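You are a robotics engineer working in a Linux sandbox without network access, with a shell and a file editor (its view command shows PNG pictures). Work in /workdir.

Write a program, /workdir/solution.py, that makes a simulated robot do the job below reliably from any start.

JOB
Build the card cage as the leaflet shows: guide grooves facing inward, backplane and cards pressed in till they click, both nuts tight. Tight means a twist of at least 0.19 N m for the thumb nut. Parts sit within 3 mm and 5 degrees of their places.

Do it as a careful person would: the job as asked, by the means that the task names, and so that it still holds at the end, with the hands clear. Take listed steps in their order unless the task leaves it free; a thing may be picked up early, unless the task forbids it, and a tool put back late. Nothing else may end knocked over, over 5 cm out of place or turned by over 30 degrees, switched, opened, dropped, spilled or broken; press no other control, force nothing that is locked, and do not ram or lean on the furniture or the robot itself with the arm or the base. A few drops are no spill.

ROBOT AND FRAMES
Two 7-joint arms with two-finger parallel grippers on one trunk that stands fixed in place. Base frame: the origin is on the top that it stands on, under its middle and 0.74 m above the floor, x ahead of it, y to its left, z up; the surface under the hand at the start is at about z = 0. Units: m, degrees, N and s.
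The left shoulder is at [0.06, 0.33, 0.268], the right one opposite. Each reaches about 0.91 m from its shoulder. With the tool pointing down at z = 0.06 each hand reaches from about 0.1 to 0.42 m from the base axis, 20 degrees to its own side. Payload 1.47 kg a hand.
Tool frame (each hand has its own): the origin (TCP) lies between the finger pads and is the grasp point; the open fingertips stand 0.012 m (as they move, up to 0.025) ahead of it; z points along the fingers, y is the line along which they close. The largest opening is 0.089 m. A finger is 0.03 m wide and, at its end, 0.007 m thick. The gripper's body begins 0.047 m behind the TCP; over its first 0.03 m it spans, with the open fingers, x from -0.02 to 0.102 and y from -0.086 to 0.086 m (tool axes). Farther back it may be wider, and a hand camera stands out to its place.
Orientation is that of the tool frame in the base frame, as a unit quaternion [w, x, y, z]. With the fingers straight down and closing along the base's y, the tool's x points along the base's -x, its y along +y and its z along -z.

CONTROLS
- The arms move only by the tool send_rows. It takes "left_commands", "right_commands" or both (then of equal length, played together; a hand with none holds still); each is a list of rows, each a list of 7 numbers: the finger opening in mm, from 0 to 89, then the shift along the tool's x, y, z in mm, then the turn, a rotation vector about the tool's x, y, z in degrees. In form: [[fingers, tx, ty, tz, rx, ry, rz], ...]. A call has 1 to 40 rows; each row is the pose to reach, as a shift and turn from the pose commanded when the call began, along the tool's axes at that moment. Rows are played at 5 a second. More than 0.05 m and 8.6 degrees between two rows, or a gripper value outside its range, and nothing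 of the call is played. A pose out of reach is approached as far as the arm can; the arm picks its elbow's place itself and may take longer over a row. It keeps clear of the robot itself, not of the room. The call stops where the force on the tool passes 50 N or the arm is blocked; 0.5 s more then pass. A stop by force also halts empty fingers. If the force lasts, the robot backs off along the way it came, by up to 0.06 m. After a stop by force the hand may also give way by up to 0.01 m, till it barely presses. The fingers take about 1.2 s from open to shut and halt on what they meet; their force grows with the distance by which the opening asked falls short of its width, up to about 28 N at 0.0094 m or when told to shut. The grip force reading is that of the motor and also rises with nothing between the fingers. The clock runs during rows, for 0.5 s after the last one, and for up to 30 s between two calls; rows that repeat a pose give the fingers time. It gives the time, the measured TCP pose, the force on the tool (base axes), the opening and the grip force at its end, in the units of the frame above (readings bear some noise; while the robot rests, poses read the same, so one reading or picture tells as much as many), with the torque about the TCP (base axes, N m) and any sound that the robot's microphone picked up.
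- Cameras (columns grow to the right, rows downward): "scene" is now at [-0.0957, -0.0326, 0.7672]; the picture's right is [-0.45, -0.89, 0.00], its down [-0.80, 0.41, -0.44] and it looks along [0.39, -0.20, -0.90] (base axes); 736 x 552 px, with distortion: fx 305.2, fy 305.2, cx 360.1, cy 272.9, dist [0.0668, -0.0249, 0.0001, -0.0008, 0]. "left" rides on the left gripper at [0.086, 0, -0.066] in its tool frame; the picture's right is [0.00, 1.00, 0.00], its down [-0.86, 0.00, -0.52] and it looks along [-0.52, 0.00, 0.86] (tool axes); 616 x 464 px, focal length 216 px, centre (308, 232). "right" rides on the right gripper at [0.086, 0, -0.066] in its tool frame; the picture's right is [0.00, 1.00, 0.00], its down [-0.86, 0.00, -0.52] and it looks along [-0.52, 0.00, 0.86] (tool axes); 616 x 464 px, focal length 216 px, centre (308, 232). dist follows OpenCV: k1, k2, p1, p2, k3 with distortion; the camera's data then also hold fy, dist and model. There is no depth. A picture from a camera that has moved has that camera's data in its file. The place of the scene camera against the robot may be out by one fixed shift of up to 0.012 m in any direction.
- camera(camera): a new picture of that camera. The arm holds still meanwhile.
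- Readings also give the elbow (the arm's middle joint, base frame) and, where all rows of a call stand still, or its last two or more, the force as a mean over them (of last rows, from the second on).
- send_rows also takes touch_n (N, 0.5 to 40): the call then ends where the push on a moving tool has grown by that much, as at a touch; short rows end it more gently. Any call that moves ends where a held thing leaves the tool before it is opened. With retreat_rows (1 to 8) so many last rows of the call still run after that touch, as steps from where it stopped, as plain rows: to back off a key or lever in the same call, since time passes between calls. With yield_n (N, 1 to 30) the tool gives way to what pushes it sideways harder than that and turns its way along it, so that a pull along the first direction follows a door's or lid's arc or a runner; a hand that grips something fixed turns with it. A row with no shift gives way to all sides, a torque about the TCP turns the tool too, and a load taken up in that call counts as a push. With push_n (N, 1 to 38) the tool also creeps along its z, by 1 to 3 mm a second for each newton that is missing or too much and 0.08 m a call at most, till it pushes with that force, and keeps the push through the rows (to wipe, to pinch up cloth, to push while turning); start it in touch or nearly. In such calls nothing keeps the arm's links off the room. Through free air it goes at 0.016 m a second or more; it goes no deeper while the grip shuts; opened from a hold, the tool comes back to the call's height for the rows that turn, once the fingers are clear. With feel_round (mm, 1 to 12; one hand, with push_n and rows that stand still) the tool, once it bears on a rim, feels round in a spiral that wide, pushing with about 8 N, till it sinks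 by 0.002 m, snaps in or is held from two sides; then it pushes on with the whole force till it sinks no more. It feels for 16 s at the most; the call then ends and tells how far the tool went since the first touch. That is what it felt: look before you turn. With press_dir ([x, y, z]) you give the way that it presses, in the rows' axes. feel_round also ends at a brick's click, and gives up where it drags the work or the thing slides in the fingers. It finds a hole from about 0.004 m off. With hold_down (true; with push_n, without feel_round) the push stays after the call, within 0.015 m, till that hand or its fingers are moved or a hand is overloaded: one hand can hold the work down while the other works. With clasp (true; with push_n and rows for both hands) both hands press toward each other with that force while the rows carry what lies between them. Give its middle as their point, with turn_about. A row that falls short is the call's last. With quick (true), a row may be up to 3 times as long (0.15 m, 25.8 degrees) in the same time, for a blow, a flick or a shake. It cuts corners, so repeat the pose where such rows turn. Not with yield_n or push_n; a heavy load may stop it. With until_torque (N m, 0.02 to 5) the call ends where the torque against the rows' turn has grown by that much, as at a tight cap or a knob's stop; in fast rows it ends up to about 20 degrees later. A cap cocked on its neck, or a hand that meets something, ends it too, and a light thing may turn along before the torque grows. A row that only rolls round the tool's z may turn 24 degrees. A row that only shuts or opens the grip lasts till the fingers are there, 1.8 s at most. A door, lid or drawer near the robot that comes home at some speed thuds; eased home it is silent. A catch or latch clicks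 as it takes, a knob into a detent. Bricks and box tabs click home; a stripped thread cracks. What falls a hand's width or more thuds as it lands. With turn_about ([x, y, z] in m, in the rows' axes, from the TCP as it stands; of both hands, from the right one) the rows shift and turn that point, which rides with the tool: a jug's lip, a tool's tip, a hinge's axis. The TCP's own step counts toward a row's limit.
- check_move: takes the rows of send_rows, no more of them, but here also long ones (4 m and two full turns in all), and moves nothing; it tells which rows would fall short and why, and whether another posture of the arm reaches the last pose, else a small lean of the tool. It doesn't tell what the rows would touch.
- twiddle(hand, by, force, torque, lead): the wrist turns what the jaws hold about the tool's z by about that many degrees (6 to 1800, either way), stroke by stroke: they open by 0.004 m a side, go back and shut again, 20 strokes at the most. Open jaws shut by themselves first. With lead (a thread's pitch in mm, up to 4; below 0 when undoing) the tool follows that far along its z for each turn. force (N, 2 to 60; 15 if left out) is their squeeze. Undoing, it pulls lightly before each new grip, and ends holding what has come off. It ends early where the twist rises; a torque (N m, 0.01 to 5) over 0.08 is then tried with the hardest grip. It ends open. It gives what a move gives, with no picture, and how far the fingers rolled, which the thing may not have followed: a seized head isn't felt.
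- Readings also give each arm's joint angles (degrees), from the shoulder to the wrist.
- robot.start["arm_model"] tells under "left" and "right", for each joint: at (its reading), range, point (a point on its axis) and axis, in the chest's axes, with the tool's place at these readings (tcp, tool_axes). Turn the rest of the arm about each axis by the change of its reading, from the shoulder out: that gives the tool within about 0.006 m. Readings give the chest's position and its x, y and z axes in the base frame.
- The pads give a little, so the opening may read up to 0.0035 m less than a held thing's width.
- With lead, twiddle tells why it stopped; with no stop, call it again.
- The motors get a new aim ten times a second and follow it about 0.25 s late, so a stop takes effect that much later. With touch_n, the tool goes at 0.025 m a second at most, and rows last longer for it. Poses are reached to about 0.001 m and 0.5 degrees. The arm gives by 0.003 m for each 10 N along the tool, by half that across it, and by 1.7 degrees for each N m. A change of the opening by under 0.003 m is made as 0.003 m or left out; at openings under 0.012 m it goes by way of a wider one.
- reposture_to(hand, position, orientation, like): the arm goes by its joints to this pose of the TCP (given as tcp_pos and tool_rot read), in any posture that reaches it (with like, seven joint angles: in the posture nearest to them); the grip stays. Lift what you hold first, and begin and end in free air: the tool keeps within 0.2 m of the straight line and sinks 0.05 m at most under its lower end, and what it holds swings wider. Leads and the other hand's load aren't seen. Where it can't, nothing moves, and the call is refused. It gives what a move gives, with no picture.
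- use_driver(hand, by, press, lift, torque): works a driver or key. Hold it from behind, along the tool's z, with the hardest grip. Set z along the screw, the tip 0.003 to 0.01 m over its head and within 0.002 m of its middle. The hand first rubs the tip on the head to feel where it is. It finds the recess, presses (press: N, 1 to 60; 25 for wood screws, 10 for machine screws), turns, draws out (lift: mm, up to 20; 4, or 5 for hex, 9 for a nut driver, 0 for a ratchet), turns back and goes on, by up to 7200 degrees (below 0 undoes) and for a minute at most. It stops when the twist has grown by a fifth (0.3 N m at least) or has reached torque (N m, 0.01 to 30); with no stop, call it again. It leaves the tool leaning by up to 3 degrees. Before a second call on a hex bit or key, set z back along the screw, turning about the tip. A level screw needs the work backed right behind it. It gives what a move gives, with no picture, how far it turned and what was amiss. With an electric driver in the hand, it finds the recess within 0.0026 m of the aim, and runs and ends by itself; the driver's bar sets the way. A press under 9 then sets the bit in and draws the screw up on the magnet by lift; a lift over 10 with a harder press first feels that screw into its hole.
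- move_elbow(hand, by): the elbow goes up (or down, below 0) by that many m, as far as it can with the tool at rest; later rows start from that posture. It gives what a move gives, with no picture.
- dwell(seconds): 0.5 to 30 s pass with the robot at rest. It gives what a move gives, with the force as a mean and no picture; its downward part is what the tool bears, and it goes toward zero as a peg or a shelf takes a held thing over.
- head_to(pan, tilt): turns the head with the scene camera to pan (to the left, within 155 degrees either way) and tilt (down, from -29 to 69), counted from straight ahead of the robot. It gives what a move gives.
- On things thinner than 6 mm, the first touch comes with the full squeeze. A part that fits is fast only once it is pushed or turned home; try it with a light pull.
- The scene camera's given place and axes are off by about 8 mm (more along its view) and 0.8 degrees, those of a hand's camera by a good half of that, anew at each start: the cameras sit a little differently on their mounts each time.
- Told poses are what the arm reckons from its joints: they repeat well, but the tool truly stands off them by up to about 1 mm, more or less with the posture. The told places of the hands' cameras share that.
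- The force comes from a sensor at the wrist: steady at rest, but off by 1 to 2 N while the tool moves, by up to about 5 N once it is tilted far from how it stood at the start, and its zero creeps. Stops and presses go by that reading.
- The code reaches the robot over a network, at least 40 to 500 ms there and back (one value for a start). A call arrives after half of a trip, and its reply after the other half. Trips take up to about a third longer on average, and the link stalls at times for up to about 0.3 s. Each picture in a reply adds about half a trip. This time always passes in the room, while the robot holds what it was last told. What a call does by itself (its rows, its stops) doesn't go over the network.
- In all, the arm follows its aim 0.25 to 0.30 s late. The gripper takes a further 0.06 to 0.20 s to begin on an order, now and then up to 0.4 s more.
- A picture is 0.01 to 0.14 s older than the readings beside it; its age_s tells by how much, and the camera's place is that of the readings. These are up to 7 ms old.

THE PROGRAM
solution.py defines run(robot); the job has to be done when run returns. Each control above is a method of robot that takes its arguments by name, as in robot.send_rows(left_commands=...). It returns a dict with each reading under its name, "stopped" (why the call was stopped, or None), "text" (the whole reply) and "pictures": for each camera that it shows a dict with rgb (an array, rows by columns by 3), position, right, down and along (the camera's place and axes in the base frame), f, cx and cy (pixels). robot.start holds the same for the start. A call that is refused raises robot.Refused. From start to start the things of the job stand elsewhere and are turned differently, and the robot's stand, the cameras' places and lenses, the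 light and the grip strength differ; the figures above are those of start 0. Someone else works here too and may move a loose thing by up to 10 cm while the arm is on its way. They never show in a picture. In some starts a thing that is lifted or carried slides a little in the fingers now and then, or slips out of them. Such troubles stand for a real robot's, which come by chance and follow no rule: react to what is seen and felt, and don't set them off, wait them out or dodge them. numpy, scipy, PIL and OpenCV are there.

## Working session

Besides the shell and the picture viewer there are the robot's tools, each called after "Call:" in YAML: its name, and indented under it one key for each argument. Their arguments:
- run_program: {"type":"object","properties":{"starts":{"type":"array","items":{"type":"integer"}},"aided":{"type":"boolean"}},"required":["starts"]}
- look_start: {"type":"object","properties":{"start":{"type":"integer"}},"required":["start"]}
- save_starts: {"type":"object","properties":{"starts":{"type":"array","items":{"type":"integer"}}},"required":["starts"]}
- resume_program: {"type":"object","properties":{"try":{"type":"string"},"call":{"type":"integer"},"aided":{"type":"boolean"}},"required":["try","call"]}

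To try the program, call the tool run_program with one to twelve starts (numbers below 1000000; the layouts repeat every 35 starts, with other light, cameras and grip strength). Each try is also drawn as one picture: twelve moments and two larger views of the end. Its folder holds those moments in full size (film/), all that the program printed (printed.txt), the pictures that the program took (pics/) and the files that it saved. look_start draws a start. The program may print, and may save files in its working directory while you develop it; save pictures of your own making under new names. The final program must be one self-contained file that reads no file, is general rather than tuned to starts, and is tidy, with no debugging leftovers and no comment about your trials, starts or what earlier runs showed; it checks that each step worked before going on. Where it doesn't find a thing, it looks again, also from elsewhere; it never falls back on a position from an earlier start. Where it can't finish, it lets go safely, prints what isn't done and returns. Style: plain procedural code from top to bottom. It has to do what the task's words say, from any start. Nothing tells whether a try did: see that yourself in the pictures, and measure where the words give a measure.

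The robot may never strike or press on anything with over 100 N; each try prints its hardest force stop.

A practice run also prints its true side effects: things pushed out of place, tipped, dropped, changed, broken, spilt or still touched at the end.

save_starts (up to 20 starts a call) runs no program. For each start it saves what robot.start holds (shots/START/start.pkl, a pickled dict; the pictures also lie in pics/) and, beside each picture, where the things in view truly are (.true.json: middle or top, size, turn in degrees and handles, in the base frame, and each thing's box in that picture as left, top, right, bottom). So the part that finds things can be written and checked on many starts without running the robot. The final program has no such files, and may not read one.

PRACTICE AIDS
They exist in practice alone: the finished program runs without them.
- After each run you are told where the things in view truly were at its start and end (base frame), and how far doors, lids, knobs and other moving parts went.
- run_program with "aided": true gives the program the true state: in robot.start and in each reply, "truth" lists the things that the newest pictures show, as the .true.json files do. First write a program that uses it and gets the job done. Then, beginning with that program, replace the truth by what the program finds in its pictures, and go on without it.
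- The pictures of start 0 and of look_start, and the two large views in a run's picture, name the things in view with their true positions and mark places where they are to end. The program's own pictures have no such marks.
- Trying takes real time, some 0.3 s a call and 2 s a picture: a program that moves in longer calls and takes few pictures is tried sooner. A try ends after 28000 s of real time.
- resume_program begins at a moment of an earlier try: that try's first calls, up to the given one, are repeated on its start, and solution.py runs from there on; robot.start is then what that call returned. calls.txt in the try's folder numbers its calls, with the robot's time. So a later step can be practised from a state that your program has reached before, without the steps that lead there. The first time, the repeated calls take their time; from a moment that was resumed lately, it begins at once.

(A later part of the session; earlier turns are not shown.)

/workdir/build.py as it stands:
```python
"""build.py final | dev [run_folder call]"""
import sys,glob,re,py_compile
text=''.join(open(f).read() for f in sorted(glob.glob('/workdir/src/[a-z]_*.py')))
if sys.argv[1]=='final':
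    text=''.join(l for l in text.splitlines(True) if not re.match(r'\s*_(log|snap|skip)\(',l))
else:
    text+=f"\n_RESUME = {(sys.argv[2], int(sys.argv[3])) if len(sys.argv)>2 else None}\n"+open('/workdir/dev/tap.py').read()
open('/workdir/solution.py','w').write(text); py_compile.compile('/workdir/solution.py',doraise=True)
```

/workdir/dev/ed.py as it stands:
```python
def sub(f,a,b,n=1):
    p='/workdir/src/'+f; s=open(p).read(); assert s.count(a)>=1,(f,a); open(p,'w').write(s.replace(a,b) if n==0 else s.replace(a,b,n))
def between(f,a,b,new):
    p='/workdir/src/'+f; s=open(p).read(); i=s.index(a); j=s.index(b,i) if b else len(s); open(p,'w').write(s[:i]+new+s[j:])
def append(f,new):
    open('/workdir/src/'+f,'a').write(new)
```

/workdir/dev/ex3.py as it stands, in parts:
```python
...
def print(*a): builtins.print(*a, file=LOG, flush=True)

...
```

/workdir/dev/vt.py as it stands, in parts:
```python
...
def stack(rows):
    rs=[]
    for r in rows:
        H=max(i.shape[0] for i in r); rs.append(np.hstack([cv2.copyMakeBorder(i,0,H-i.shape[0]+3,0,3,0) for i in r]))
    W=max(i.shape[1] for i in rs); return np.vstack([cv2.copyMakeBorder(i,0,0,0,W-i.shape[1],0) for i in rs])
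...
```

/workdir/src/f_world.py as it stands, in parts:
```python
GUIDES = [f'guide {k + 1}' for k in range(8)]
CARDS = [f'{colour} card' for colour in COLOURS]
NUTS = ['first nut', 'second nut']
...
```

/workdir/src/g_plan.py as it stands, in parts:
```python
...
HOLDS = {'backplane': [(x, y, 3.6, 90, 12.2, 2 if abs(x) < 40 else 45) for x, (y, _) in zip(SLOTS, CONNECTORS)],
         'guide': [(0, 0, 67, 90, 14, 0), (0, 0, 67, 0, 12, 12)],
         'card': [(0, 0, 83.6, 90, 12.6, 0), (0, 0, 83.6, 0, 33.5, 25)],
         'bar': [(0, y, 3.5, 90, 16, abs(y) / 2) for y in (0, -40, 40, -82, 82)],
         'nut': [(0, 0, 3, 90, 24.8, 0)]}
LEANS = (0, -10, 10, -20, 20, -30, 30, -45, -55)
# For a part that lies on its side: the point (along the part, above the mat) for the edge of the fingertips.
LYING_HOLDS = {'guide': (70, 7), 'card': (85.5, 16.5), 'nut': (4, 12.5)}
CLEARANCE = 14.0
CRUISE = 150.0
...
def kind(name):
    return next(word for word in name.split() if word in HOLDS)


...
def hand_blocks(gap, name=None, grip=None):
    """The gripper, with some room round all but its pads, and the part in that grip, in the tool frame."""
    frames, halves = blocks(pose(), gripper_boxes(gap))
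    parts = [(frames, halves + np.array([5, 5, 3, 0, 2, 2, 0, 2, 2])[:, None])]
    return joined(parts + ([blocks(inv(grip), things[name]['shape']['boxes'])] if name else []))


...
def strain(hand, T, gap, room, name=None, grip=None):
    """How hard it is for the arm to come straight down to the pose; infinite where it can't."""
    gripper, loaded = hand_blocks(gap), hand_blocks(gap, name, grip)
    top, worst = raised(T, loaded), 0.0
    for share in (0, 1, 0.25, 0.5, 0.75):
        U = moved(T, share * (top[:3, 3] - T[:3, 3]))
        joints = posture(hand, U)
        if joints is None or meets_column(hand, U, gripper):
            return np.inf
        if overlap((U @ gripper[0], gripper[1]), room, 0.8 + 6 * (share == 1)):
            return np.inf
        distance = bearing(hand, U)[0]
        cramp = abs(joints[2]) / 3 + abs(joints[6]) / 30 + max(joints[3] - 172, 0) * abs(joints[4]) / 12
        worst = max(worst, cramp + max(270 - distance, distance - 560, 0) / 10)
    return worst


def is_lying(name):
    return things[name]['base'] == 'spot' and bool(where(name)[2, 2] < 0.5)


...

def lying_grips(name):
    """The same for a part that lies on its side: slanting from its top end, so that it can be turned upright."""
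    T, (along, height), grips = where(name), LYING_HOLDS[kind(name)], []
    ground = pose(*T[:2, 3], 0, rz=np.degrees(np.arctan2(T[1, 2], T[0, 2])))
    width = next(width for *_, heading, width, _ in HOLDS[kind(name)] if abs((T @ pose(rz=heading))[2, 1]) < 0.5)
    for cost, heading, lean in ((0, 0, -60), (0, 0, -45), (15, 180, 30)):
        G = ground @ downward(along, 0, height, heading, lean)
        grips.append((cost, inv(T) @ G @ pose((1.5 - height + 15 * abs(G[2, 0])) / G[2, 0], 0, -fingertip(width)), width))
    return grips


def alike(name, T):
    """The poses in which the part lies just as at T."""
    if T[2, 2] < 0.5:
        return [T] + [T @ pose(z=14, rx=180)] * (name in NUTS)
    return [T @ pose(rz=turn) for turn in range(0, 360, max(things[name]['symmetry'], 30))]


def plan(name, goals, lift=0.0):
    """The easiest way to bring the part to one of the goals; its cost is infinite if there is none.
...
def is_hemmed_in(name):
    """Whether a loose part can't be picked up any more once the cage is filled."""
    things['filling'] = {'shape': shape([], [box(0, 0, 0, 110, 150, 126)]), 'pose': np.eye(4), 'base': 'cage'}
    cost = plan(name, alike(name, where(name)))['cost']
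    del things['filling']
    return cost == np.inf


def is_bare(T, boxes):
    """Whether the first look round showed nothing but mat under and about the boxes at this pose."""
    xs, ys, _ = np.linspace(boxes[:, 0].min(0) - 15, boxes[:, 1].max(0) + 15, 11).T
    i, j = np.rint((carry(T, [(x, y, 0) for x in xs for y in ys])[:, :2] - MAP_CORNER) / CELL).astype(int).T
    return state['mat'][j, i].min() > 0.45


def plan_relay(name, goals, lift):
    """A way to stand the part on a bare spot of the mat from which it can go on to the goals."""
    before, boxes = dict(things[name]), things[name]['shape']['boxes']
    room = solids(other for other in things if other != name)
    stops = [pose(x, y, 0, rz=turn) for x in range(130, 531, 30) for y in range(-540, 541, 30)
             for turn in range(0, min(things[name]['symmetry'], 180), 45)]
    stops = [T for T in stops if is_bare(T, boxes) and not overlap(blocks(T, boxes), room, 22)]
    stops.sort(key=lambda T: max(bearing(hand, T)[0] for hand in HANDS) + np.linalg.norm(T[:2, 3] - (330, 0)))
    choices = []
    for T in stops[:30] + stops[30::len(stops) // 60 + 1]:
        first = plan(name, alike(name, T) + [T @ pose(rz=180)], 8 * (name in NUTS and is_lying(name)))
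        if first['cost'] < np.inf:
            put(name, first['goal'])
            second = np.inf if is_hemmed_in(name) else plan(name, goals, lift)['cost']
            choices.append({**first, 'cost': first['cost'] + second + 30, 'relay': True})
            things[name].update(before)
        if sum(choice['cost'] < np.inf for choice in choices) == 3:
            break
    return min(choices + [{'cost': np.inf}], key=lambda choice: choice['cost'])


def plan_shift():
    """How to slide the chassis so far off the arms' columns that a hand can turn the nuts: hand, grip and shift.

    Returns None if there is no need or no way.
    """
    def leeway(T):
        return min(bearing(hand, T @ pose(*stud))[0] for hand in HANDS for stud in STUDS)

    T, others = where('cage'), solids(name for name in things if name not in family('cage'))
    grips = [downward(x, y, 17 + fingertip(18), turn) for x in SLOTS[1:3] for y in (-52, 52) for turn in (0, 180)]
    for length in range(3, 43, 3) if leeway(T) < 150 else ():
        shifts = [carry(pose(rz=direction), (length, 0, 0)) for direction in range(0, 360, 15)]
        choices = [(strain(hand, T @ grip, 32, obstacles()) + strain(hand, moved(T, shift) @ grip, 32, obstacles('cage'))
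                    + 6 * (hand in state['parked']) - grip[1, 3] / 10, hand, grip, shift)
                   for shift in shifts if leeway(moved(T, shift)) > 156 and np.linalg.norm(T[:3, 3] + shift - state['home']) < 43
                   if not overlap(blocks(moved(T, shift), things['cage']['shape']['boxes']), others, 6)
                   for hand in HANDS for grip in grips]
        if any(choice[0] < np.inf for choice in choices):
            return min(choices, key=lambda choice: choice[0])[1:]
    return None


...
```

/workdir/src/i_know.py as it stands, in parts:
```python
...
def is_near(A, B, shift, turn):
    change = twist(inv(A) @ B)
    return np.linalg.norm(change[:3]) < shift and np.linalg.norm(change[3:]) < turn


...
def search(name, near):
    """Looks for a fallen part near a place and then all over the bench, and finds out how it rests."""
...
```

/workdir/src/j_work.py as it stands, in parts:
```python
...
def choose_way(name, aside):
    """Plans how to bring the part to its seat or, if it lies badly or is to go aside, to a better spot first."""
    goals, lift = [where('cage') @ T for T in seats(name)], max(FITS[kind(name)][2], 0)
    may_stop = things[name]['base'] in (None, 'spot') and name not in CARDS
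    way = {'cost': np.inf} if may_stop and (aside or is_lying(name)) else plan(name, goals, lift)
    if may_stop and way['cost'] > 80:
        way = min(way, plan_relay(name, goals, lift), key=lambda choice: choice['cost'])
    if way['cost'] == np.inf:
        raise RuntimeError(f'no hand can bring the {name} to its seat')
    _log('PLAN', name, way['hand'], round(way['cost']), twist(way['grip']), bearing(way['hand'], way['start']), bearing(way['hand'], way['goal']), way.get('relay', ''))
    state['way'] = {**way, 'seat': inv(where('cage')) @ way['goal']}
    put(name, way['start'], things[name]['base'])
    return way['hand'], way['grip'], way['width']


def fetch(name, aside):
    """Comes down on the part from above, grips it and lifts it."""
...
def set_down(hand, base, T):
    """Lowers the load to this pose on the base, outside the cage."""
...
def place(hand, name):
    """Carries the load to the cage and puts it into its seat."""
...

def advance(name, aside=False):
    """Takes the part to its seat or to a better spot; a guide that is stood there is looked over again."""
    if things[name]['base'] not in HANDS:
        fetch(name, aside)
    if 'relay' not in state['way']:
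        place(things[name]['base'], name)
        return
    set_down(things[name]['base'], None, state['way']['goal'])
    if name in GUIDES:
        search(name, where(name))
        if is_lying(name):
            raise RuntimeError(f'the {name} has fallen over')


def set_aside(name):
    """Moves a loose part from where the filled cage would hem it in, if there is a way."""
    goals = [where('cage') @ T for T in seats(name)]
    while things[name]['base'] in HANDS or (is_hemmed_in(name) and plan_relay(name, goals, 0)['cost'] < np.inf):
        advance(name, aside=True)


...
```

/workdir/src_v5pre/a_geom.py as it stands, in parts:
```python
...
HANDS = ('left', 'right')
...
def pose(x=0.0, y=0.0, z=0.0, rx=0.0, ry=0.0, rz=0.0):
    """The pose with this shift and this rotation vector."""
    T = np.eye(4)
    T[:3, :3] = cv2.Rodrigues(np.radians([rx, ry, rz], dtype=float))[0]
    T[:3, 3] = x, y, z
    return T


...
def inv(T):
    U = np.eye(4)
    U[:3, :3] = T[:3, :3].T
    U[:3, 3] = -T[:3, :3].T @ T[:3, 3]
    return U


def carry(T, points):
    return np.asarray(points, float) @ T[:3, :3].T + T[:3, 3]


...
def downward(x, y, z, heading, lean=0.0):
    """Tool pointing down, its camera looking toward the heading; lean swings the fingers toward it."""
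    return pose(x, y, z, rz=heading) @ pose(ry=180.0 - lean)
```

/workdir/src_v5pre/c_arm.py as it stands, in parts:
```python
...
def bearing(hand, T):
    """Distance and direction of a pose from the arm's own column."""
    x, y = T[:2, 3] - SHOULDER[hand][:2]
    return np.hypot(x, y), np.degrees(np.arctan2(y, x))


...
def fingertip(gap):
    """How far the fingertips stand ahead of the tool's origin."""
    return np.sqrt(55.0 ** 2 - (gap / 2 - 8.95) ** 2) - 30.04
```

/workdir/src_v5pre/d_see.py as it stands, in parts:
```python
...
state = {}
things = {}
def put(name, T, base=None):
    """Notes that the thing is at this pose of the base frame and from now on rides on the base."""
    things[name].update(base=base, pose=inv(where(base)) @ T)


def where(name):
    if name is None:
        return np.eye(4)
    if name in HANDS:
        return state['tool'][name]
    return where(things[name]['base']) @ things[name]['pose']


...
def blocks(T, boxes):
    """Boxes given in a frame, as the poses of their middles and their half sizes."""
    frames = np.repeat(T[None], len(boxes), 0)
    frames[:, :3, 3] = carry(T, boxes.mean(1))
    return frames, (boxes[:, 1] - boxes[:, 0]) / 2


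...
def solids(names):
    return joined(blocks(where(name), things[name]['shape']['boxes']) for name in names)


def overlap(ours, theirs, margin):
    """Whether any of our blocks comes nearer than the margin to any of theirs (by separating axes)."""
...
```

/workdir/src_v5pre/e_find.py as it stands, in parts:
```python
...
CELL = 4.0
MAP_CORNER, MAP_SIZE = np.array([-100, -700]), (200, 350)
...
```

```bash
cd /workdir && python3 - <<'E'
import sys; sys.path.insert(0,'dev')
from ed import *
between('g_plan.py','# For a part that lies on its side','CLEARANCE','''# For a part that lies on its side: the point (along the part, above the mat) for the edge of slanting fingertips,
# and the places along the part for upright fingers.
LYING_HOLDS = {'guide': (70, 7, (44, 14, 74)), 'card': (85.5, 16.5, (99,)), 'nut': (4, 12.5, (7,))}
''')
sub('g_plan.py',"return things[name]['base'] == 'spot' and bool(where(name)[2, 2] < 0.5)","return bool(where(name)[2, 2] < 0.5)")
between('g_plan.py','def lying_grips','def alike','''def lying_grips(name):
    """The same for a part that lies on its side: slanting from its top end, to turn it upright, or from above."""
    T, (along, height, places), grips = where(name), LYING_HOLDS[kind(name)], []
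    ground = pose(*T[:2, 3], 0, rz=np.degrees(np.arctan2(T[1, 2], T[0, 2])))
    width = next(width for *_, heading, width, _ in HOLDS[kind(name)] if abs((T @ pose(rz=heading))[2, 1]) < 0.5)
    for cost, heading, lean in ((0, 0, -60), (0, 0, -45), (15, 180, 30)):
        G = ground @ downward(along, 0, height, heading, lean)
        grips.append((cost, G @ pose((1.5 - height + 15 * abs(G[2, 0])) / G[2, 0], 0, -fingertip(width))))
    grips += [(20, ground @ downward(x, 0, 2.5 + fingertip(width), heading)) for x in places for heading in (0, 180)]
    return [(cost, inv(T) @ G, width) for cost, G in grips]


''')
sub('g_plan.py','''    gripper, loaded = hand_blocks(gap), hand_blocks(gap, name, grip)
''','''    if T[2, 2] > -0.45:
        return np.inf
    gripper, loaded = hand_blocks(gap), hand_blocks(gap, name, grip)
''')
between('g_plan.py','def is_bare','def plan_shift','''def is_bare(T, boxes):
    """Whether the first look round showed nothing but mat under and about the boxes at this pose."""
    axes = np.linspace(boxes[:, 0].min(0) - 15, boxes[:, 1].max(0) + 15, 11).T
    points = carry(T, np.stack(np.meshgrid(*axes), -1).reshape(-1, 3))
    i, j = np.clip(np.rint((points[:, :2] - MAP_CORNER) / CELL).astype(int), 0, np.array(MAP_SIZE) - 1).T
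    return state['mat'][j, i].min() > 0.45


def plan_via(name, rest, onward):
    """A way to a bare spot of the mat, on which the part is to rest in this pose; onward() is the cost from there."""
    before, boxes = dict(things[name]), things[name]['shape']['boxes']
    room, lying = solids(other for other in things if other != name), rest[2, 2] < 0.5
    stops = [pose(x, y, 0, rz=turn) @ rest for x in range(130, 531, 30) for y in range(-540, 541, 30)
             for turn in range(0, 360 if lying else min(things[name]['symmetry'], 180), 45)]
    stops = [T for T in stops if is_bare(T, boxes) and not overlap(blocks(T, boxes), room, 22)]
    stops.sort(key=lambda T: max(bearing(hand, T)[0] for hand in HANDS) + np.linalg.norm(T[:2, 3] - (330, 0)))
    choices, count = [], 300 if lying else 60
    for T in stops[:30] + stops[30::2 * (len(stops) // count // 2) + 1]:
        ends = alike(name, T) + [T @ pose(rz=180)] * (not lying)
        first = plan(name, ends, 8 * (name in NUTS and is_lying(name) and not lying))
        if first['cost'] < np.inf:
            put(name, first['goal'])
            choices.append({**first, 'cost': first['cost'] + onward() + 30, 'relay': True})
            things[name].update(before)
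        if sum(choice['cost'] < np.inf for choice in choices) == 3:
            break
    return min(choices + [{'cost': np.inf}], key=lambda choice: choice['cost'])


def plan_relay(name, goals, lift):
    """A way to stand the part on a spot from which it can go on to the goals."""
    return plan_via(name, pose(), lambda: np.inf if is_hemmed_in(name) else plan(name, goals, lift)['cost'])


def plan_turn(name, goals):
    """A way to lay a lying part down anew, so that it can then be stood up or, if it is a card, go to the goals."""
    def onward():
        standing = [pose(*where(name)[:2, 3], rz=turn) for turn in range(0, 360, 45)]
        return plan(name, goals if name in CARDS else standing)['cost']
    return plan_via(name, things[name]['pose'], onward)


''')
between('j_work.py',"    may_stop = things","    if way['cost'] == np.inf:\n        raise","""    may_stand = things[name]['base'] in (None, 'spot') and name not in CARDS
    way = {'cost': np.inf} if may_stand and (aside or is_lying(name)) else plan(name, goals, lift)
    if may_stand and way['cost'] > 80:
        way = min(way, plan_relay(name, goals, lift), key=lambda choice: choice['cost'])
    if way['cost'] == np.inf and is_lying(name):
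        way = plan_turn(name, goals)
""")
between('j_work.py','def advance','def set_aside','''def advance(name, aside=False):
    """Takes the part to its seat or to a better spot; there a guide or a lying part is looked over again."""
    if things[name]['base'] not in HANDS:
        fetch(name, aside)
    if 'relay' not in state['way']:
        place(things[name]['base'], name)
        return
    set_down(things[name]['base'], None, state['way']['goal'])
    if name in GUIDES or is_lying(name):
        search(name, where(name))
        if not is_near(state['way']['goal'], where(name), 15, 20):
            raise RuntimeError(f'the {name} does not rest as it was put down')


''')
E
(python3 dev/t_lying.py guide 0 > /tmp/l0.txt & python3 dev/t_lying.py card 1 > /tmp/l1.txt; wait); paste /tmp/l0.txt /tmp/l1.txt
```

```text
39 [459.4 403.9] [406, 836] NONE 5s	40 [384.6 277.2] [329, 688] NONE 2s
39 [278.7 467.6] [258, 827] left cost 87 grip 3 relay LYING 3s	40 [146.6 180.8] [173, 518] NONE 2s
42 [423.9 550.4] [425, 953] NONE 5s	44 [ 444.3 -198.4] [653, 406] left cost 71 grip 3 relay LYING 1s
42 [215.3 376.7] [162, 724] left cost 64 grip 1 relay  1s	44 [224.9 137.7] [253, 496] right cost 87 grip 3 relay LYING 1s
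45 [213.   22.7] [343, 384] left cost 60 grip 8 relay LYING 6s	46 [ 227.8 -165.5] [523, 235] NONE 3s
45 [176.  360.8] [120, 700] NONE 4s	46 [375.2 -21. ] [472, 441] right cost 49 grip 1 relay LYING 1s
47 [138.6 -13.6] [353, 326] NONE 5s	48 [194.3 182.1] [200, 529] NONE 2s
47 [323.1 261.4] [272, 647] right cost 41 grip 0 relay  0s	48 [460.4 150.8] [439, 626] NONE 2s
49 [291.6 586.4] [346, 945] left cost 82 grip 7 relay LYING 3s	51 [ 425.5 -174.2] [623, 397] NONE 2s
49 [357.  800.6] [556, 1169] left cost 38 grip 1 relay  0s	51 [ 330.4 -253.6] [643, 281] NONE 3s
52 [354.4 327.6] [294, 720] left cost 50 grip 1 relay  1s	53 [246.5  77.2] [314, 448] left cost 62 grip 3 relay LYING 1s
52 [407.8 509.4] [391, 909] left cost 43 grip 1 relay  1s	53 [183.4 152.7] [216, 498] NONE 2s
54 [214.1 -95.1] [452, 281] left cost 38 grip 1 relay  1s	55 [ 218.9 -230.2] [582, 188] left cost 34 grip 2   0s
54 [189.4 -77.2] [427, 284] left cost 68 grip 5 relay LYING 5s	55 [412.3 -28.4] [503, 464] right cost 12 grip 0   0s
56 [457.  423.2] [408, 851] left cost 116 grip 8 relay LYING 2s	57 [208.6  -0.4] [362, 362] left cost 70 grip 3 relay LYING 2s
56 [167.  294.2] [113, 633] NONE 3s	57 [197.1 310.2] [139, 655] NONE 2s
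58 [287.6 191.9] [266, 569] left cost 65 grip 4 relay LYING 7s	59 [227.8 422.3] [191, 771] NONE 9s
58 [310.7 166.1] [300, 556] left cost 63 grip 4 relay LYING 6s	59 [166.  178.8] [185, 520] NONE 2s
60 [256.1 266. ] [206, 627] right cost 97 grip 7 relay LYING 4s	61 [ 354.1 -367.5] [757, 296] NONE 6s
60 [444.3 115.7] [440, 589] left cost 86 grip 5 relay LYING 3s	61 [410.7 -88.8] [546, 426] NONE 3s
62 [258.  501.2] [262, 854] left cost 50 grip 0 relay  1s	63 [463.6  98.8] [465, 589] NONE 4s
62 [248.8 463.1] [231, 815] left cost 110 grip 6 relay LYING 3s	63 [467.4 119.7] [458, 607] left cost 78 grip 4 relay LYING 1s
65 [ 325.7 -193.9] [587, 298] right cost 61 grip 8 relay LYING 5s	card 8 of 22
65 [ 245.6 -156.5] [521, 254] right cost 58 grip 8 relay LYING 5s	
guide 19 of 24	
```

```bash
cd /workdir && for f in runs/01[5-9]_*/log.txt runs/02[0-3]_*/log.txt; do grep -H -B1 "^TROUBLE.*left the tool" $f | grep "^$f-" | sed 's/F=.*heard/ heard/; s/runs\///; s/\/log.txt-//' | cut -c1-110 | tr '\n' ' '; grep -h "^TROUBLE.*left the tool" $f | cut -c8-22 | tr '\n' ' '; grep -h "SLID" $f | cut -c4-18 | tr '\n' ' '; grep -q -E "left the tool|SLID" $f && echo " <- $f"; done; ls runs | grep -E "^0(1[5-9]|2[0-3])" | wc -l
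```

```text
015_start0  [42] 90s send l  p=[162.5  61.7 136.1] F=[0.1, 0.2, -0.5] M=[-0.02, 0.01, -0.02] g=0.0 STOP stoppe  backplane stop  <- runs/015_start0/log.txt
015_start15  [770] 1198s repo l  p=[125.3 -85.3 347.8]  heard: thud, thud |   bar stopped (l  <- runs/015_start15/log.txt
015_start6  [304] 424s send r  p=[ 582.5 -376.2  249.1] F=[0.3, 1.2, 0.9] M=[-0.2, 0.04, 0.0] g=0.0 STOP stopp  yellow card st  <- runs/015_start6/log.txt
017_start0  [233] 365s send r  p=[ 344.4 -434.4  221.4] F=[-0.1, 0.2, -0.7] M=[-0.03, -0.03, -0.01] g=0.0 STOP  green card sto SLID second nut  <- runs/017_start0/log.txt
SLID backplane  SLID backplane  SLID guide 3 0.  <- runs/017_start1/log.txt
SLID guide 7 0.  <- runs/017_start26/log.txt
017_start3  [42] 85s send l  p=[128.2 117.6 139. ] F=[0.4, -0.1, -0.1] M=[0.0, 0.06, 0.01] g=0.0 STOP stopped  017_start3  [242] 397s send r  p=[ 294.9 -372.2  202.5] F=[-0.7, 0.3, -0.2] M=[-0.05, -0.11, 0.02] g=0.0 STOP   backplane stop  red card stopp  <- runs/017_start3/log.txt
SLID guide 4 0. SLID guide 8 0.  <- runs/017_start6/log.txt
022_start40  [48] 102s send l  p=[159.6 611.8 176.8] F=[0.0, 0.3, 0.1] M=[-0.04, -0.01, 0.0] g=0.0 STOP stoppe  backplane stop SLID guide 5 0. SLID guide 8 0.  <- runs/022_start40/log.txt
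SLID guide 1 0. SLID guide 5 0. SLID yellow car SLID bar 0.31 4  <- runs/022_start44/log.txt
SLID guide 5 0. SLID guide 7 0.  <- runs/022_start45/log.txt
022_start47  [42] 90s send l  p=[188.1  88.4 178.8] F=[0.1, 0.2, -0.4] M=[-0.02, 0.0, 0.0] g=0.0 STOP stopped   backplane stop SLID guide 8 0.  <- runs/022_start47/log.txt
SLID guide 1 0. SLID guide 1 0. SLID guide 1 0. SLID guide 1 0. SLID guide 1 0. SLID guide 1 0. SLID bar 0.28 6  <- runs/022_start48/log.txt
SLID guide 1 0.  <- runs/022_start51/log.txt
022_start52  [108] 183s send l  p=[539.3 329.1 221. ] F=[-0.1, -0.1, 0.0] M=[0.01, -0.01, 0.01] g=0.0 STOP sto  guide 3 stoppe SLID guide 3 0. SLID guide 5 0.  <- runs/022_start52/log.txt
SLID green card SLID green card SLID yellow car SLID yellow car  <- runs/023_start54/log.txt
SLID blue card  SLID blue card  SLID yellow car SLID yellow car SLID bar 0.27 9 SLID bar 0.23 9 SLID bar 0.22 9 SLID bar 0.44 1 SLID bar 0.44 1  <- runs/023_start55/log.txt
SLID guide 1 0. SLID guide 1 0.  <- runs/023_start58/log.txt
SLID bar 0.26 2 SLID bar 0.22 2  <- runs/023_start59/log.txt
023_start60  [312] 454s repo r  p=[ 387.3 -225.3  227.7]  heard: thud, thud |   first nut stop SLID guide 8 0. SLID guide 8 0. SLID red card 0 SLID red card 0  <- runs/023_start60/log.txt
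SLID guide 3 0. SLID guide 3 0. SLID green card SLID green card  <- runs/023_start62/log.txt
023_start66  [181] 339s repo r  p=[ 350.1 -161.8  255.6]  heard: thud |   guide 7 stoppe SLID backplane  SLID backplane  SLID guide 3 0. SLID guide 3 0.  <- runs/023_start66/log.txt
58
```

```bash
cd /workdir && python3 build.py dev && cat dev/exp_drop2.py >> solution.py && python3 -m py_compile solution.py
```

```text
(no output)
```

Call:
run_program:
  starts: [1,7,12,20]
  aided: true

```text
start 1: the program ran to its end; ended at 478 s after 228 calls; force stops 0; side effects: none; picture: runs/027_start1/film.png
truly, at the start (base frame, m): cage chassis middle [0.308, 0.248, 0.064], turned -6.0 degrees; card guide middle [0.349, 0.555, 0.048], turned 90.0 degrees; card guide middle [0.349, 0.515, 0.048], turned 90.0 degrees; card guide middle [0.349, 0.475, 0.048], turned 90.0 degrees; card guide middle [0.349, 0.435, 0.048], turned 90.0 degrees; card guide middle [0.401, 0.555, 0.048], turned -90.0 degrees; card guide middle [0.401, 0.515, 0.048], turned -90.0 degrees; card guide middle [0.401, 0.475, 0.048], turned -90.0 degrees; card guide middle [0.401, 0.435, 0.048], turned -90.0 degrees; hold-down bar middle [0.289, -0.246, 0.006], turned 179.0 degrees; backplane middle [0.17, 0.558, 0.008], turned -130.0 degrees; red card middle [0.345, -0.022, 0.053], turned -90.0 degrees; green card middle [0.345, 0.066, 0.053], turned -90.0 degrees; blue card middle [0.345, -0.066, 0.053], turned -90.0 degrees; yellow card middle [0.345, 0.022, 0.053], turned -90.0 degrees; thumb nut middle [0.111, 0.012, 0.007], turned 95.0 degrees
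truly, at the end (base frame, m): cage chassis middle [0.308, 0.248, 0.064], turned -6.0 degrees; card guide middle [0.349, 0.515, 0.048], turned 90.0 degrees; card guide middle [0.349, 0.475, 0.048], turned 90.0 degrees; card guide middle [0.293, -0.125, 0.007], turned -102.0 degrees; card guide middle [0.401, 0.555, 0.048], turned -90.0 degrees; card guide middle [0.401, 0.515, 0.048], turned -90.0 degrees; card guide middle [0.401, 0.475, 0.048], turned -90.0 degrees; card guide middle [0.401, 0.435, 0.048], turned -90.0 degrees; hold-down bar middle [0.289, -0.246, 0.006], turned 179.0 degrees; backplane middle [0.308, 0.248, 0.022], turned -6.0 degrees; red card middle [0.345, -0.022, 0.053], turned -90.0 degrees; green card middle [0.345, 0.066, 0.053], turned -90.0 degrees; blue card middle [0.345, -0.066, 0.053], turned -90.0 degrees; yellow card middle [0.345, 0.022, 0.053], turned -90.0 degrees; thumb nut middle [0.111, 0.012, 0.007], turned 95.0 degrees; thumb nut middle [0.178, 0.078, 0.007], turned -12.0 degrees
guide 1: dropped for the experiment
guide 1: no hand can bring the guide 1 to its seat
guide 1: no hand can bring the guide 1 to its seat
guide 1: no hand can bring the guide 1 to its seat
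guide 1: no hand can bring the guide 1 to its seat
guide 1: no hand can bring the guide 1 to its seat
guide 1: no hand can bring the guide 1 to its seat
not done: guide 1, guide 2, guide 3, guide 4, guide 5, guide 6, guide 7, guide 8, red card, green card, blue card, yellow card, bar, first nut, second nut

start 7: the program ran to its end; ended at 947 s after 561 calls; force stops 0; side effects: none; picture: runs/027_start7/film.png
truly, at the start (base frame, m): cage chassis middle [0.327, 0.171, 0.064], turned 4.0 degrees; card guide middle [0.349, 0.505, 0.048], turned 90.0 degrees; card guide middle [0.349, 0.465, 0.048], turned 90.0 degrees; card guide middle [0.349, 0.425, 0.048], turned 90.0 degrees; card guide middle [0.349, 0.385, 0.048], turned 90.0 degrees; card guide middle [0.401, 0.505, 0.048], turned -90.0 degrees; card guide middle [0.401, 0.465, 0.048], turned -90.0 degrees; card guide middle [0.401, 0.425, 0.048], turned -90.0 degrees; card guide middle [0.401, 0.385, 0.048], turned -90.0 degrees; hold-down bar middle [0.092, 0.096, 0.006], turned -84.0 degrees; backplane middle [0.22, 0.499, 0.008], turned 5.0 degrees; red card middle [0.345, -0.072, 0.053], turned -90.0 degrees; green card middle [0.345, 0.016, 0.053], turned -90.0 degrees; blue card middle [0.345, -0.116, 0.053], turned -90.0 degrees; yellow card middle [0.345, -0.028, 0.053], turned -90.0 degrees; thumb nut middle [0.264, -0.198, 0.007], turned -22.0 degrees
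truly, at the end (base frame, m): cage chassis middle [0.327, 0.171, 0.064], turned 4.0 degrees; card guide middle [0.384, 0.226, 0.053], turned 4.0 degrees; card guide middle [0.344, 0.224, 0.053], turned 4.0 degrees; card guide middle [0.304, 0.221, 0.053], turned 4.0 degrees; card guide middle [0.265, 0.219, 0.053], turned 4.0 degrees; card guide middle [0.351, 0.12, 0.053], turned -176.0 degrees; card guide middle [0.311, 0.118, 0.053], turned -177.0 degrees; card guide middle [0.271, 0.115, 0.053], turned -177.0 degrees; hold-down bar middle [0.092, 0.096, 0.006], turned -84.0 degrees; backplane middle [0.327, 0.171, 0.022], turned 3.0 degrees; red card middle [0.217, 0.053, 0.01], turned 88.0 degrees; green card middle [0.345, 0.016, 0.053], turned -90.0 degrees; blue card middle [0.345, -0.116, 0.053], turned -90.0 degrees; yellow card middle [0.345, -0.028, 0.053], turned -90.0 degrees; thumb nut middle [0.264, -0.198, 0.007], turned -22.0 degrees; thumb nut middle [0.493, 0.02, 0.007], turned -144.0 degrees
guide 1: dropped for the experiment
guide 2: dropped for the experiment
guide 3: reposture_to was refused: it found no way there; nothing moved
guide 6: dropped for the experiment
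red card: dropped for the experiment
red card: no hand can bring the red card to its seat
red card: no hand can bring the red card to its seat
red card: no hand can bring the red card to its seat
red card: no hand can bring the red card to its seat
red card: no hand can bring the red card to its seat
red card: no hand can bring the red card to its seat
not done: red card, green card, blue card, yellow card, bar, first nut, second nut

start 12: the program ran to its end; ended at 1971 s after 1060 calls; force stops 0; side effects: none; picture: runs/027_start12/film.png
truly, at the start (base frame, m): cage chassis middle [0.266, -0.124, 0.064], turned -17.0 degrees; card guide middle [0.349, 0.155, 0.048], turned 90.0 degrees; card guide middle [0.349, 0.115, 0.048], turned 90.0 degrees; card guide middle [0.349, 0.075, 0.048], turned 90.0 degrees; card guide middle [0.349, 0.035, 0.048], turned 90.0 degrees; card guide middle [0.401, 0.155, 0.048], turned -90.0 degrees; card guide middle [0.401, 0.115, 0.048], turned -90.0 degrees; card guide middle [0.401, 0.075, 0.048], turned -90.0 degrees; card guide middle [0.401, 0.035, 0.048], turned -90.0 degrees; hold-down bar middle [0.55, -0.584, 0.006], turned 72.0 degrees; backplane middle [0.173, 0.103, 0.008], turned 119.0 degrees; red card middle [0.345, -0.422, 0.053], turned -90.0 degrees; green card middle [0.345, -0.334, 0.053], turned -90.0 degrees; blue card middle [0.345, -0.466, 0.053], turned -90.0 degrees; yellow card middle [0.345, -0.378, 0.053], turned -90.0 degrees; thumb nut middle [0.199, -0.318, 0.007], turned 41.0 degrees
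truly, at the end (base frame, m): cage chassis middle [0.266, -0.124, 0.064], turned -17.0 degrees; card guide middle [0.339, -0.091, 0.053], turned -17.0 degrees; card guide middle [0.3, -0.08, 0.053], turned -17.0 degrees; card guide middle [0.262, -0.068, 0.053], turned -17.0 degrees; card guide middle [0.223, -0.056, 0.053], turned -17.0 degrees; card guide middle [0.308, -0.191, 0.053], turned 163.0 degrees; card guide middle [0.27, -0.179, 0.053], turned 163.0 degrees; card guide middle [0.231, -0.168, 0.053], turned 163.0 degrees; card guide middle [0.193, -0.156, 0.053], turned 163.0 degrees; hold-down bar middle [0.55, -0.584, 0.006], turned 72.0 degrees; backplane middle [0.266, -0.124, 0.022], turned -17.0 degrees; red card middle [0.199, -0.759, 0.049], turned -178.0 degrees; green card middle [0.345, -0.334, 0.053], turned -90.0 degrees; blue card middle [0.345, -0.466, 0.053], turned -90.0 degrees; yellow card middle [0.345, -0.378, 0.053], turned -90.0 degrees; thumb nut middle [0.199, -0.318, 0.007], turned 41.0 degrees
guide 1: stopped in row 6 (left hand): the held thing left the tool; the commanded pose is now the measured one
guide 1: dropped for the experiment
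guide 2: dropped for the experiment
guide 3: dropped for the experiment
guide 3: stopped in row 6 (left hand): the held thing left the tool; the commanded pose is now the measured one
guide 6: dropped for the experiment
red card: dropped for the experiment
red card: the red card is not found
red card: the red card is not found
red card: the red card is not found
red card: the red card is not found
red card: the red card is not found
red card: the red card is not found
not done: red card, green card, blue card, yellow card, bar, first nut, second nut

start 20: the program ran to its end; ended at 1071 s after 640 calls; force stops 0; side effects: none; picture: runs/027_start20/film.png
truly, at the start (base frame, m): cage chassis middle [0.263, 0.06, 0.065], turned -91.0 degrees; card guide middle [0.349, 0.405, 0.048], turned 90.0 degrees; card guide middle [0.349, 0.365, 0.048], turned 90.0 degrees; card guide middle [0.349, 0.325, 0.048], turned 90.0 degrees; card guide middle [0.349, 0.285, 0.048], turned 90.0 degrees; card guide middle [0.401, 0.405, 0.048], turned -90.0 degrees; card guide middle [0.401, 0.365, 0.048], turned -90.0 degrees; card guide middle [0.401, 0.325, 0.048], turned -90.0 degrees; card guide middle [0.401, 0.285, 0.048], turned -90.0 degrees; hold-down bar middle [0.112, 0.143, 0.006], turned 60.0 degrees; backplane middle [0.385, 0.515, 0.008], turned 148.0 degrees; red card middle [0.345, -0.172, 0.053], turned -90.0 degrees; green card middle [0.345, -0.084, 0.053], turned -90.0 degrees; blue card middle [0.345, -0.216, 0.053], turned -90.0 degrees; yellow card middle [0.345, -0.128, 0.053], turned -90.0 degrees; thumb nut middle [0.241, -0.314, 0.007], turned -4.0 degrees
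truly, at the end (base frame, m): cage chassis middle [0.263, 0.06, 0.065], turned -91.0 degrees; card guide middle [0.21, 0.001, 0.054], turned 89.0 degrees; hold-down bar middle [0.112, 0.143, 0.006], turned 60.0 degrees; backplane middle [0.263, 0.06, 0.022], turned -90.0 degrees; red card middle [0.577, 0.268, 0.009], turned -41.0 degrees; green card middle [0.345, -0.084, 0.053], turned -90.0 degrees; blue card middle [0.345, -0.216, 0.053], turned -90.0 degrees; yellow card middle [0.345, -0.128, 0.053], turned -90.0 degrees; thumb nut middle [0.241, -0.314, 0.007], turned -4.0 degrees; leaflet middle [0.608, -0.027, 0.133], turned -83.0 degrees
guide 1: dropped for the experiment
guide 2: dropped for the experiment
guide 3: dropped for the experiment
guide 3: stopped (left hand): the held thing left the tool; the commanded pose is now the measured one
guide 6: dropped for the experiment
red card: dropped for the experiment
red card: no hand can bring the red card to its seat
red card: no hand can bring the red card to its seat
red card: no hand can bring the red card to its seat
red card: no hand can bring the red card to its seat
red card: no hand can bring the red card to its seat
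red card: no hand can bring the red card to its seat
not done: red card, green card, blue card, yellow card, bar, first nut, second nut
```

```bash
cd /workdir && for s in 1 7 12 20; do echo == $s; grep -E "^(DROPPED|FOUND|PLAN|TROUBLE|   groove|   way round)" runs/027_start$s/log.txt | cut -c1-170 | awk '!seen[substr($0,1,24)]++ || /PLAN|FOUND|groove/' | head -44; done
```

```text
== 1
PLAN backplane left 10 [ -20.     -6.     28.49 -127.28  127.28    0.  ] (253.3, 64.4) (261.8, -18.3) 
PLAN guide 1 left 11 [  -0.     -0.     91.93 -127.28  127.28    0.  ] (307.7, 19.9) (195.4, -7.1) 
DROPPED guide 1 [180. -80.]
TROUBLE guide 1 dropped for the experiment
   groove [114.43  -2.87  -6.34 104.89]
FOUND guide 1 [ 250.25 -120.09    7.19    4.76   89.81   -4.85] TRUE-EST [ 0.3 -0.3 -1. ] yaw -95.8 tilt 90
TROUBLE guide 1 no hand can bring the guide 1 to its seat
   groove [ -4.37 103.7  116.29   1.02]
FOUND guide 1 [ 249.66 -120.03    6.96    4.72   89.8    -4.88] TRUE-EST [ 0.  -0.3 -0.4] yaw -95.8 tilt 90
   groove [ -5.11 103.94 112.53  -2.2 ]
FOUND guide 1 [ 249.85 -119.87    6.98    4.82   89.79   -4.97] TRUE-EST [ 0.1 -0.4 -0.6] yaw -95.7 tilt 90
   groove [114.7    0.29  -6.46 103.68]
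FOUND guide 1 [ 250.18 -120.15    7.      4.7    89.87   -4.84] TRUE-EST [ 0.  -0.3 -0.9] yaw -95.8 tilt 90
   groove [112.15  -0.39  -4.69 102.51]
FOUND guide 1 [ 250.28 -120.13    7.14    4.81   89.7    -4.9 ] TRUE-EST [ 0.3 -0.2 -1. ] yaw -95.8 tilt 90
   groove [113.98  -0.08  -4.11 103.73]
FOUND guide 1 [ 250.22 -119.96    6.92    4.75   89.79   -4.95] TRUE-EST [ 0.  -0.4 -0.9] yaw -95.7 tilt 90
== 7
PLAN backplane left 9 [ 20.     9.    28.49 127.28 127.28  -0.  ] (232.2, 46.6) (310.8, -31.0) 
PLAN guide 1 left 6 [  -0.     -0.     91.93 -127.28  127.28    0.  ] (293.6, 10.7) (232.2, -28.7) 
DROPPED guide 1 [140. 620.]
TROUBLE guide 1 dropped for the experiment
   groove [142.63 -34.89]
FOUND guide 1 [160.34 578.72  -0.42   0.24   0.38 151.57] TRUE-EST [ 1.  -0.7  0.4] yaw 0.4 tilt 0
PLAN guide 1 left 18 [  -0.     -0.     91.93 -127.28  127.28    0.  ] (268.2, 68.0) (232.3, -28.8) 
PLAN guide 2 left 3 [  -0.     -0.     91.93 -127.28  127.28    0.  ] (303.4, 18.0) (266.8, -24.0) 
DROPPED guide 2 [160. 620.]
TROUBLE guide 2 dropped for the experiment
   groove [ 82.58 -26.54 -26.3   74.9 ]
FOUND guide 2 [ 153.09  605.59    6.46 -115.68   21.87  115.66] TRUE-EST [-0.6 -0.3  0.2] yaw -97.8 tilt 90
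PLAN guide 2 left 47 [-23.28   0.04  82.47   0.11 134.97  -0.05] (290.9, 71.3) (380.8, -60.1) True
   groove [171.91 -40.09]
FOUND guide 2 [250.52   0.26  -0.69   0.06   0.05  46.93] TRUE-EST [ 0.1 -0.5  0.7] yaw -0.9 tilt 0
PLAN guide 2 left 13 [  -0.     -1.37   94.15 -122.05  122.05   10.68] (380.8, -60.0) (267.3, -24.2) 
PLAN guide 3 left 3 [  -0.     -0.     91.93 -127.28  127.28    0.  ] (318.3, 24.8) (302.8, -20.5) 
   way round 2 0
TROUBLE guide 3 reposture_to was refused: it found no way there; nothing moved
PLAN guide 4 left 3 [  -0.     -0.     91.93 -127.28  127.28    0.  ] (337.1, 31.1) (339.6, -17.9) 
PLAN guide 5 left 3 [  0.     0.    91.93 127.28 127.28  -0.  ] (382.8, 27.1) (389.6, -32.3) 
PLAN guide 6 left 2 [  0.     0.    91.93 127.28 127.28  -0.  ] (365.8, 21.5) (358.0, -36.0) 
DROPPED guide 6 [ 180. -100.]
TROUBLE guide 6 dropped for the experiment
   groove [122.6  -40.03]
FOUND guide 6 [ 231.7  -129.13   -0.47    0.26   -0.04 -179.2 ] TRUE-EST [-0.4 -0.1  0.5] yaw 1.2 tilt 0
PLAN guide 6 right 3 [  -0.     -0.     91.93 -127.28  127.28    0.  ] (264.3, 49.5) (534.7, 57.2) 
PLAN guide 7 left 8 [  0.     0.    91.93 127.28 127.28  -0.  ] (353.5, 15.3) (328.7, -40.4) 
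PLAN guide 8 left 2 [  0.     0.    91.93 127.28 127.28  -0.  ] (344.3, 9.0) (300.3, -45.6) 
PLAN red card left 7 [  -0.     -0.    108.5  -127.28  127.28    0.  ] (493.5, -54.8) (263.5, -38.2) 
DROPPED red card [200.   0.]
TROUBLE red card dropped for the experiment
FOUND red card [191.32  11.98   3.67 -84.5  -47.93 -94.22] TRUE-EST [0.6 1.8 0.3] yaw -153.1 tilt 83
TROUBLE red card no hand can bring the red card to its seat
FOUND red card [191.27  11.95   3.6  -84.64 -47.83 -94.19] TRUE-EST [0.7 1.8 0.3] yaw -153.1 tilt 83
FOUND red card [191.13  12.12   3.54 -84.49 -48.09 -94.18] TRUE-EST [0.8 2.1 0.3] yaw -153.1 tilt 83
FOUND red card [191.13  12.1    3.61 -84.56 -47.79 -94.12] TRUE-EST [0.7 2.  0.3] yaw -153.2 tilt 83
FOUND red card [191.34  12.11   3.68 -84.51 -47.9  -94.21] TRUE-EST [0.6 1.8 0.2] yaw -153.1 tilt 83
FOUND red card [190.92  12.28   3.52 -84.53 -48.11 -94.26] TRUE-EST [0.8 2.3 0.2] yaw -153.0 tilt 83
== 12
PLAN backplane left 6 [ -20.     -6.     28.49 -127.28  127.28    0.  ] (253.5, -63.5) (498.2, -65.6) 
PLAN guide 1 left 3 [  -0.     -0.     91.93 -127.28  127.28    0.  ] (412.9, -45.6) (419.2, -67.1) 
TROUBLE guide 1 stopped in row 6 (left hand): the held thing left the tool; the commanded pose is now the measured one
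PLAN guide 1 left 9 [  0.     0.    91.93 127.28 127.28  -0.  ] (412.8, -45.6) (419.2, -67.1) 
DROPPED guide 1 [340. 420.]
TROUBLE guide 1 dropped for the experiment
   groove [127.43 -44.18]
FOUND guide 1 [303.81 469.57  -0.31   0.21  -0.06 -94.54] TRUE-EST [-0.5  0.3  0.3] yaw -0.5 tilt 0
PLAN guide 1 left 15 [  0.     1.37  94.15 122.05 122.05 -10.68] (280.9, 29.8) (420.1, -67.1) 
PLAN guide 2 left 3 [  -0.     -0.     91.93 -127.28  127.28    0.  ] (385.5, -41.4) (446.5, -63.2) 
DROPPED guide 2 [540. 420.]
TROUBLE guide 2 dropped for the experiment
   groove [139.44 -59.36]
FOUND guide 2 [553.12 405.6   -0.22  -0.23  -0.2   98.31] TRUE-EST [ 0.4 -0.1  0.2] yaw -2.3 tilt 0
PLAN guide 2 left 11 [  -0.     -1.37   94.15 -122.05  122.05   10.68] (498.9, 8.7) (446.4, -63.2) 
PLAN guide 3 left 3 [  -0.     -0.     91.93 -127.28  127.28    0.  ] (360.8, -36.7) (474.5, -59.6) 
DROPPED guide 3 [460. 480.]
TROUBLE guide 3 dropped for the experiment
   groove [  0.94 412.49 380.15  -1.56]
FOUND guide 3 [461.64 461.16   6.07 -90.     0.44  -0.53] TRUE-EST [-0.1  0.1 -0.2] yaw -0.3 tilt 90
PLAN guide 3 left 56 [   0.02  -20.88   87.26 -110.46  110.35   29.6 ] (422.5, 18.1) (396.6, -56.3) True
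TROUBLE guide 3 stopped in row 6 (left hand): the held thing left the tool; the commanded pose is now the measured one
   groove [ -3.06 407.02 375.08  -1.67]
FOUND guide 3 [469.33 495.85   6.05 -90.02  -0.66   0.63] TRUE-EST [0.3 0.  0.2] yaw 0.2 tilt 90
PLAN guide 3 left 67 [   0.01  -23.71   82.51 -100.84  100.81   41.79] (441.7, 22.1) (396.6, -56.3) True
   groove [145.17 -78.14]
FOUND guide 3 [ 280.37   -0.49   -0.23   -0.11    0.06 -132.49] TRUE-EST [-0.7  0.1  0.2] yaw -2.5 tilt 0
PLAN guide 3 right 10 [  0.     0.    91.93 127.28 127.28  -0.  ] (396.4, 56.2) (346.6, 46.2) 
PLAN guide 4 right 6 [  0.     0.    91.93 127.28 127.28  -0.  ] (564.5, 59.2) (366.5, 40.6) 
PLAN guide 5 right 9 [  -0.     -0.     91.93 -127.28  127.28    0.  ] (592.7, 54.8) (284.5, 29.3) 
PLAN guide 6 right 7 [  -0.     -0.     91.93 -127.28  127.28    0.  ] (560.5, 52.5) (257.9, 35.7) 
DROPPED guide 6 [ 240. -600.]
TROUBLE guide 6 dropped for the experiment
   groove [239.55 -57.95]
FOUND guide 6 [ 195.53 -579.55    0.06    0.08   -0.11   19.67] TRUE-EST [-0.2  0.7 -0.1] yaw -0.7 tilt 0
PLAN guide 6 right 12 [  -0.     -1.37   94.15 -122.05  122.05   10.68] (284.0, -61.5) (258.1, 35.7) 
PLAN guide 7 right 9 [  -0.     -0.     91.93 -127.28  127.28    0.  ] (529.7, 49.9) (235.9, 43.4) 
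PLAN guide 8 right 10 [  -0.     -0.     91.93 -127.28  127.28    0.  ] (499.3, 46.9) (219.0, 52.6) 
PLAN red card right 1 [  0.     0.   108.5  127.28 127.28  -0.  ] (299.2, -18.1) (268.5, 56.4) 
DROPPED red card [ 200. -580.]
TROUBLE red card dropped for the experiment
TROUBLE red card the red card is not found
== 20
PLAN backplane left 7 [  20.      9.     28.49 -127.28  127.28    0.  ] (375.0, 29.9) (337.4, -53.1) 
PLAN second nut left 45 [  0.     1.36  30.08 122.05 122.05 -10.68] (341.9, -78.8) (431.4, -44.1) True
PLAN guide 1 left 5 [  -0.     -0.     91.93 -127.28  127.28    0.  ] (293.0, -8.7) (331.0, -39.4) 
DROPPED guide 1 [540. 380.]
TROUBLE guide 1 dropped for the experiment
   groove [   1.78 -120.57 -122.71   -2.06]
FOUND guide 1 [499.09 408.07   5.89  61.19  80.72  80.82] TRUE-EST [ 0.1  0.1 -0.4] yaw 0.1 tilt 90
PLAN guide 1 left 54 [  0.05  24.72  78.99  90.61 -90.79  52.33] (446.0, 10.1) (316.2, -71.6) True
   way round 3 0
   groove [ 25.12 -38.15]
FOUND guide 1 [159.75  30.19  -0.12  -0.05  -0.01 -93.16] TRUE-EST [0.2 0.2 0.1] yaw 3.2 tilt 0
PLAN guide 1 left 4 [  0.     0.    91.93 127.28 127.28  -0.  ] (316.0, -71.6) (330.9, -39.6) 
PLAN guide 2 left 5 [  -0.     -0.     91.93 -127.28  127.28    0.  ] (288.9, -1.0) (357.5, -44.5) 
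DROPPED guide 2 [520. 260.]
TROUBLE guide 2 dropped for the experiment
   groove [223.93 -66.42]
FOUND guide 2 [495.79 260.93  -0.19  -0.11  -0.1   76.  ] TRUE-EST [-0.1  0.7  0.2] yaw -1.0 tilt 0
PLAN guide 2 left 15 [  -0.     -1.37   94.15 -122.05  122.05   10.68] (441.2, -9.0) (357.5, -44.5) 
PLAN guide 3 left 5 [  -0.     -0.     91.93 -127.28  127.28    0.  ] (291.6, 7.0) (386.3, -48.7) 
DROPPED guide 3 [500. 280.]
TROUBLE guide 3 dropped for the experiment
   groove [148.02 -39.28]
FOUND guide 3 [463.51 312.73   0.07   0.08  -0.04  74.87] TRUE-EST [ 0.2  0.6 -0.1] yaw 2.1 tilt 0
PLAN guide 3 left 15 [  -0.     -1.37   94.15 -122.05  122.05   10.68] (403.9, -2.5) (386.1, -48.8) 
TROUBLE guide 3 stopped (left hand): the held thing left the tool; the commanded pose is now the measured one
   groove [144.84 -36.61]
FOUND guide 3 [449.62 239.46   0.14   0.02   0.18  38.5 ] TRUE-EST [ 0.5  0.2 -0.1] yaw -3.5 tilt 0
PLAN guide 3 left 10 [  0.     0.    91.93 127.28 127.28  -0.  ] (400.0, -13.1) (386.3, -48.8) 
PLAN guide 4 left 5 [  -0.     -0.     91.93 -127.28  127.28    0.  ] (298.8, 14.5) (416.3, -52.5) 
PLAN guide 5 left 4 [  0.     0.    91.93 127.28 127.28  -0.  ] (348.8, 12.4) (361.6, -65.5) 
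PLAN guide 6 left 4 [  0.     0.    91.93 127.28 127.28  -0.  ] (342.7, 5.8) (326.1, -62.4) 
DROPPED guide 6 [200. 600.]
TROUBLE guide 6 dropped for the experiment
   groove [  -2.28 -128.38 -125.24    7.59]
FOUND guide 6 [127.01 612.7    5.93  80.38 -48.16 -48.32] TRUE-EST [-0.1  0.1  0.2] yaw 0.1 tilt 90
PLAN guide 6 left 63 [ -0.05  23.8   82.52 100.72 100.93 -41.72] (290.5, 76.7) (473.8, -44.1) True
   groove [233.12 -64.7 ]
FOUND guide 6 [399.93   0.02  -0.15   0.03   0.01  -0.4 ] TRUE-EST [ 0.1 -0.   0.1] yaw 0.4 tilt 0
PLAN guide 6 left 5 [  -0.     -0.     91.93 -127.28  127.28    0.  ] (473.8, -44.1) (326.1, -62.6) 
PLAN guide 7 left 4 [  0.     0.    91.93 127.28 127.28  -0.  ] (340.9, -0.9) (291.1, -58.8) 
PLAN guide 8 left 6 [  0.     0.    91.93 127.28 127.28  -0.  ] (343.4, -7.5) (258.4, -54.1) 
PLAN red card left 5 [  0.     0.   108.5  127.28 127.28  -0.  ] (577.0, -60.4) (292.6, -45.9) 
DROPPED red card [520. 340.]
TROUBLE red card dropped for the experiment
```

```bash
cd /workdir && for s in 1 7 12 20; do ls runs/027_start$s/film | tail -3; done; python3 - <<'E'
import cv2,glob,numpy as np
ims=[]
for s in (1,7,12,20):
    f=sorted(glob.glob(f'/workdir/runs/027_start{s}/film/*'))
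    im=cv2.imread(f[-1]); print(f[-1],im.shape); ims.append(cv2.resize(im,(720,540)))
cv2.imwrite('/tmp/o.png',np.vstack([np.hstack(ims[:2]),np.hstack(ims[2:])]))
E
```

```text
09_343s.png
10_404s.png
11_478s.png
09_669s.png
10_877s.png
11_947s.png
09_1333s.png
10_1642s.png
11_1971s.png
09_852s.png
10_947s.png
11_1071s.png
/workdir/runs/027_start1/film/11_478s.png (400, 640, 3)
/workdir/runs/027_start7/film/11_947s.png (400, 640, 3)
/workdir/runs/027_start12/film/11_1971s.png (400, 640, 3)
/workdir/runs/027_start20/film/11_1071s.png (400, 640, 3)
```

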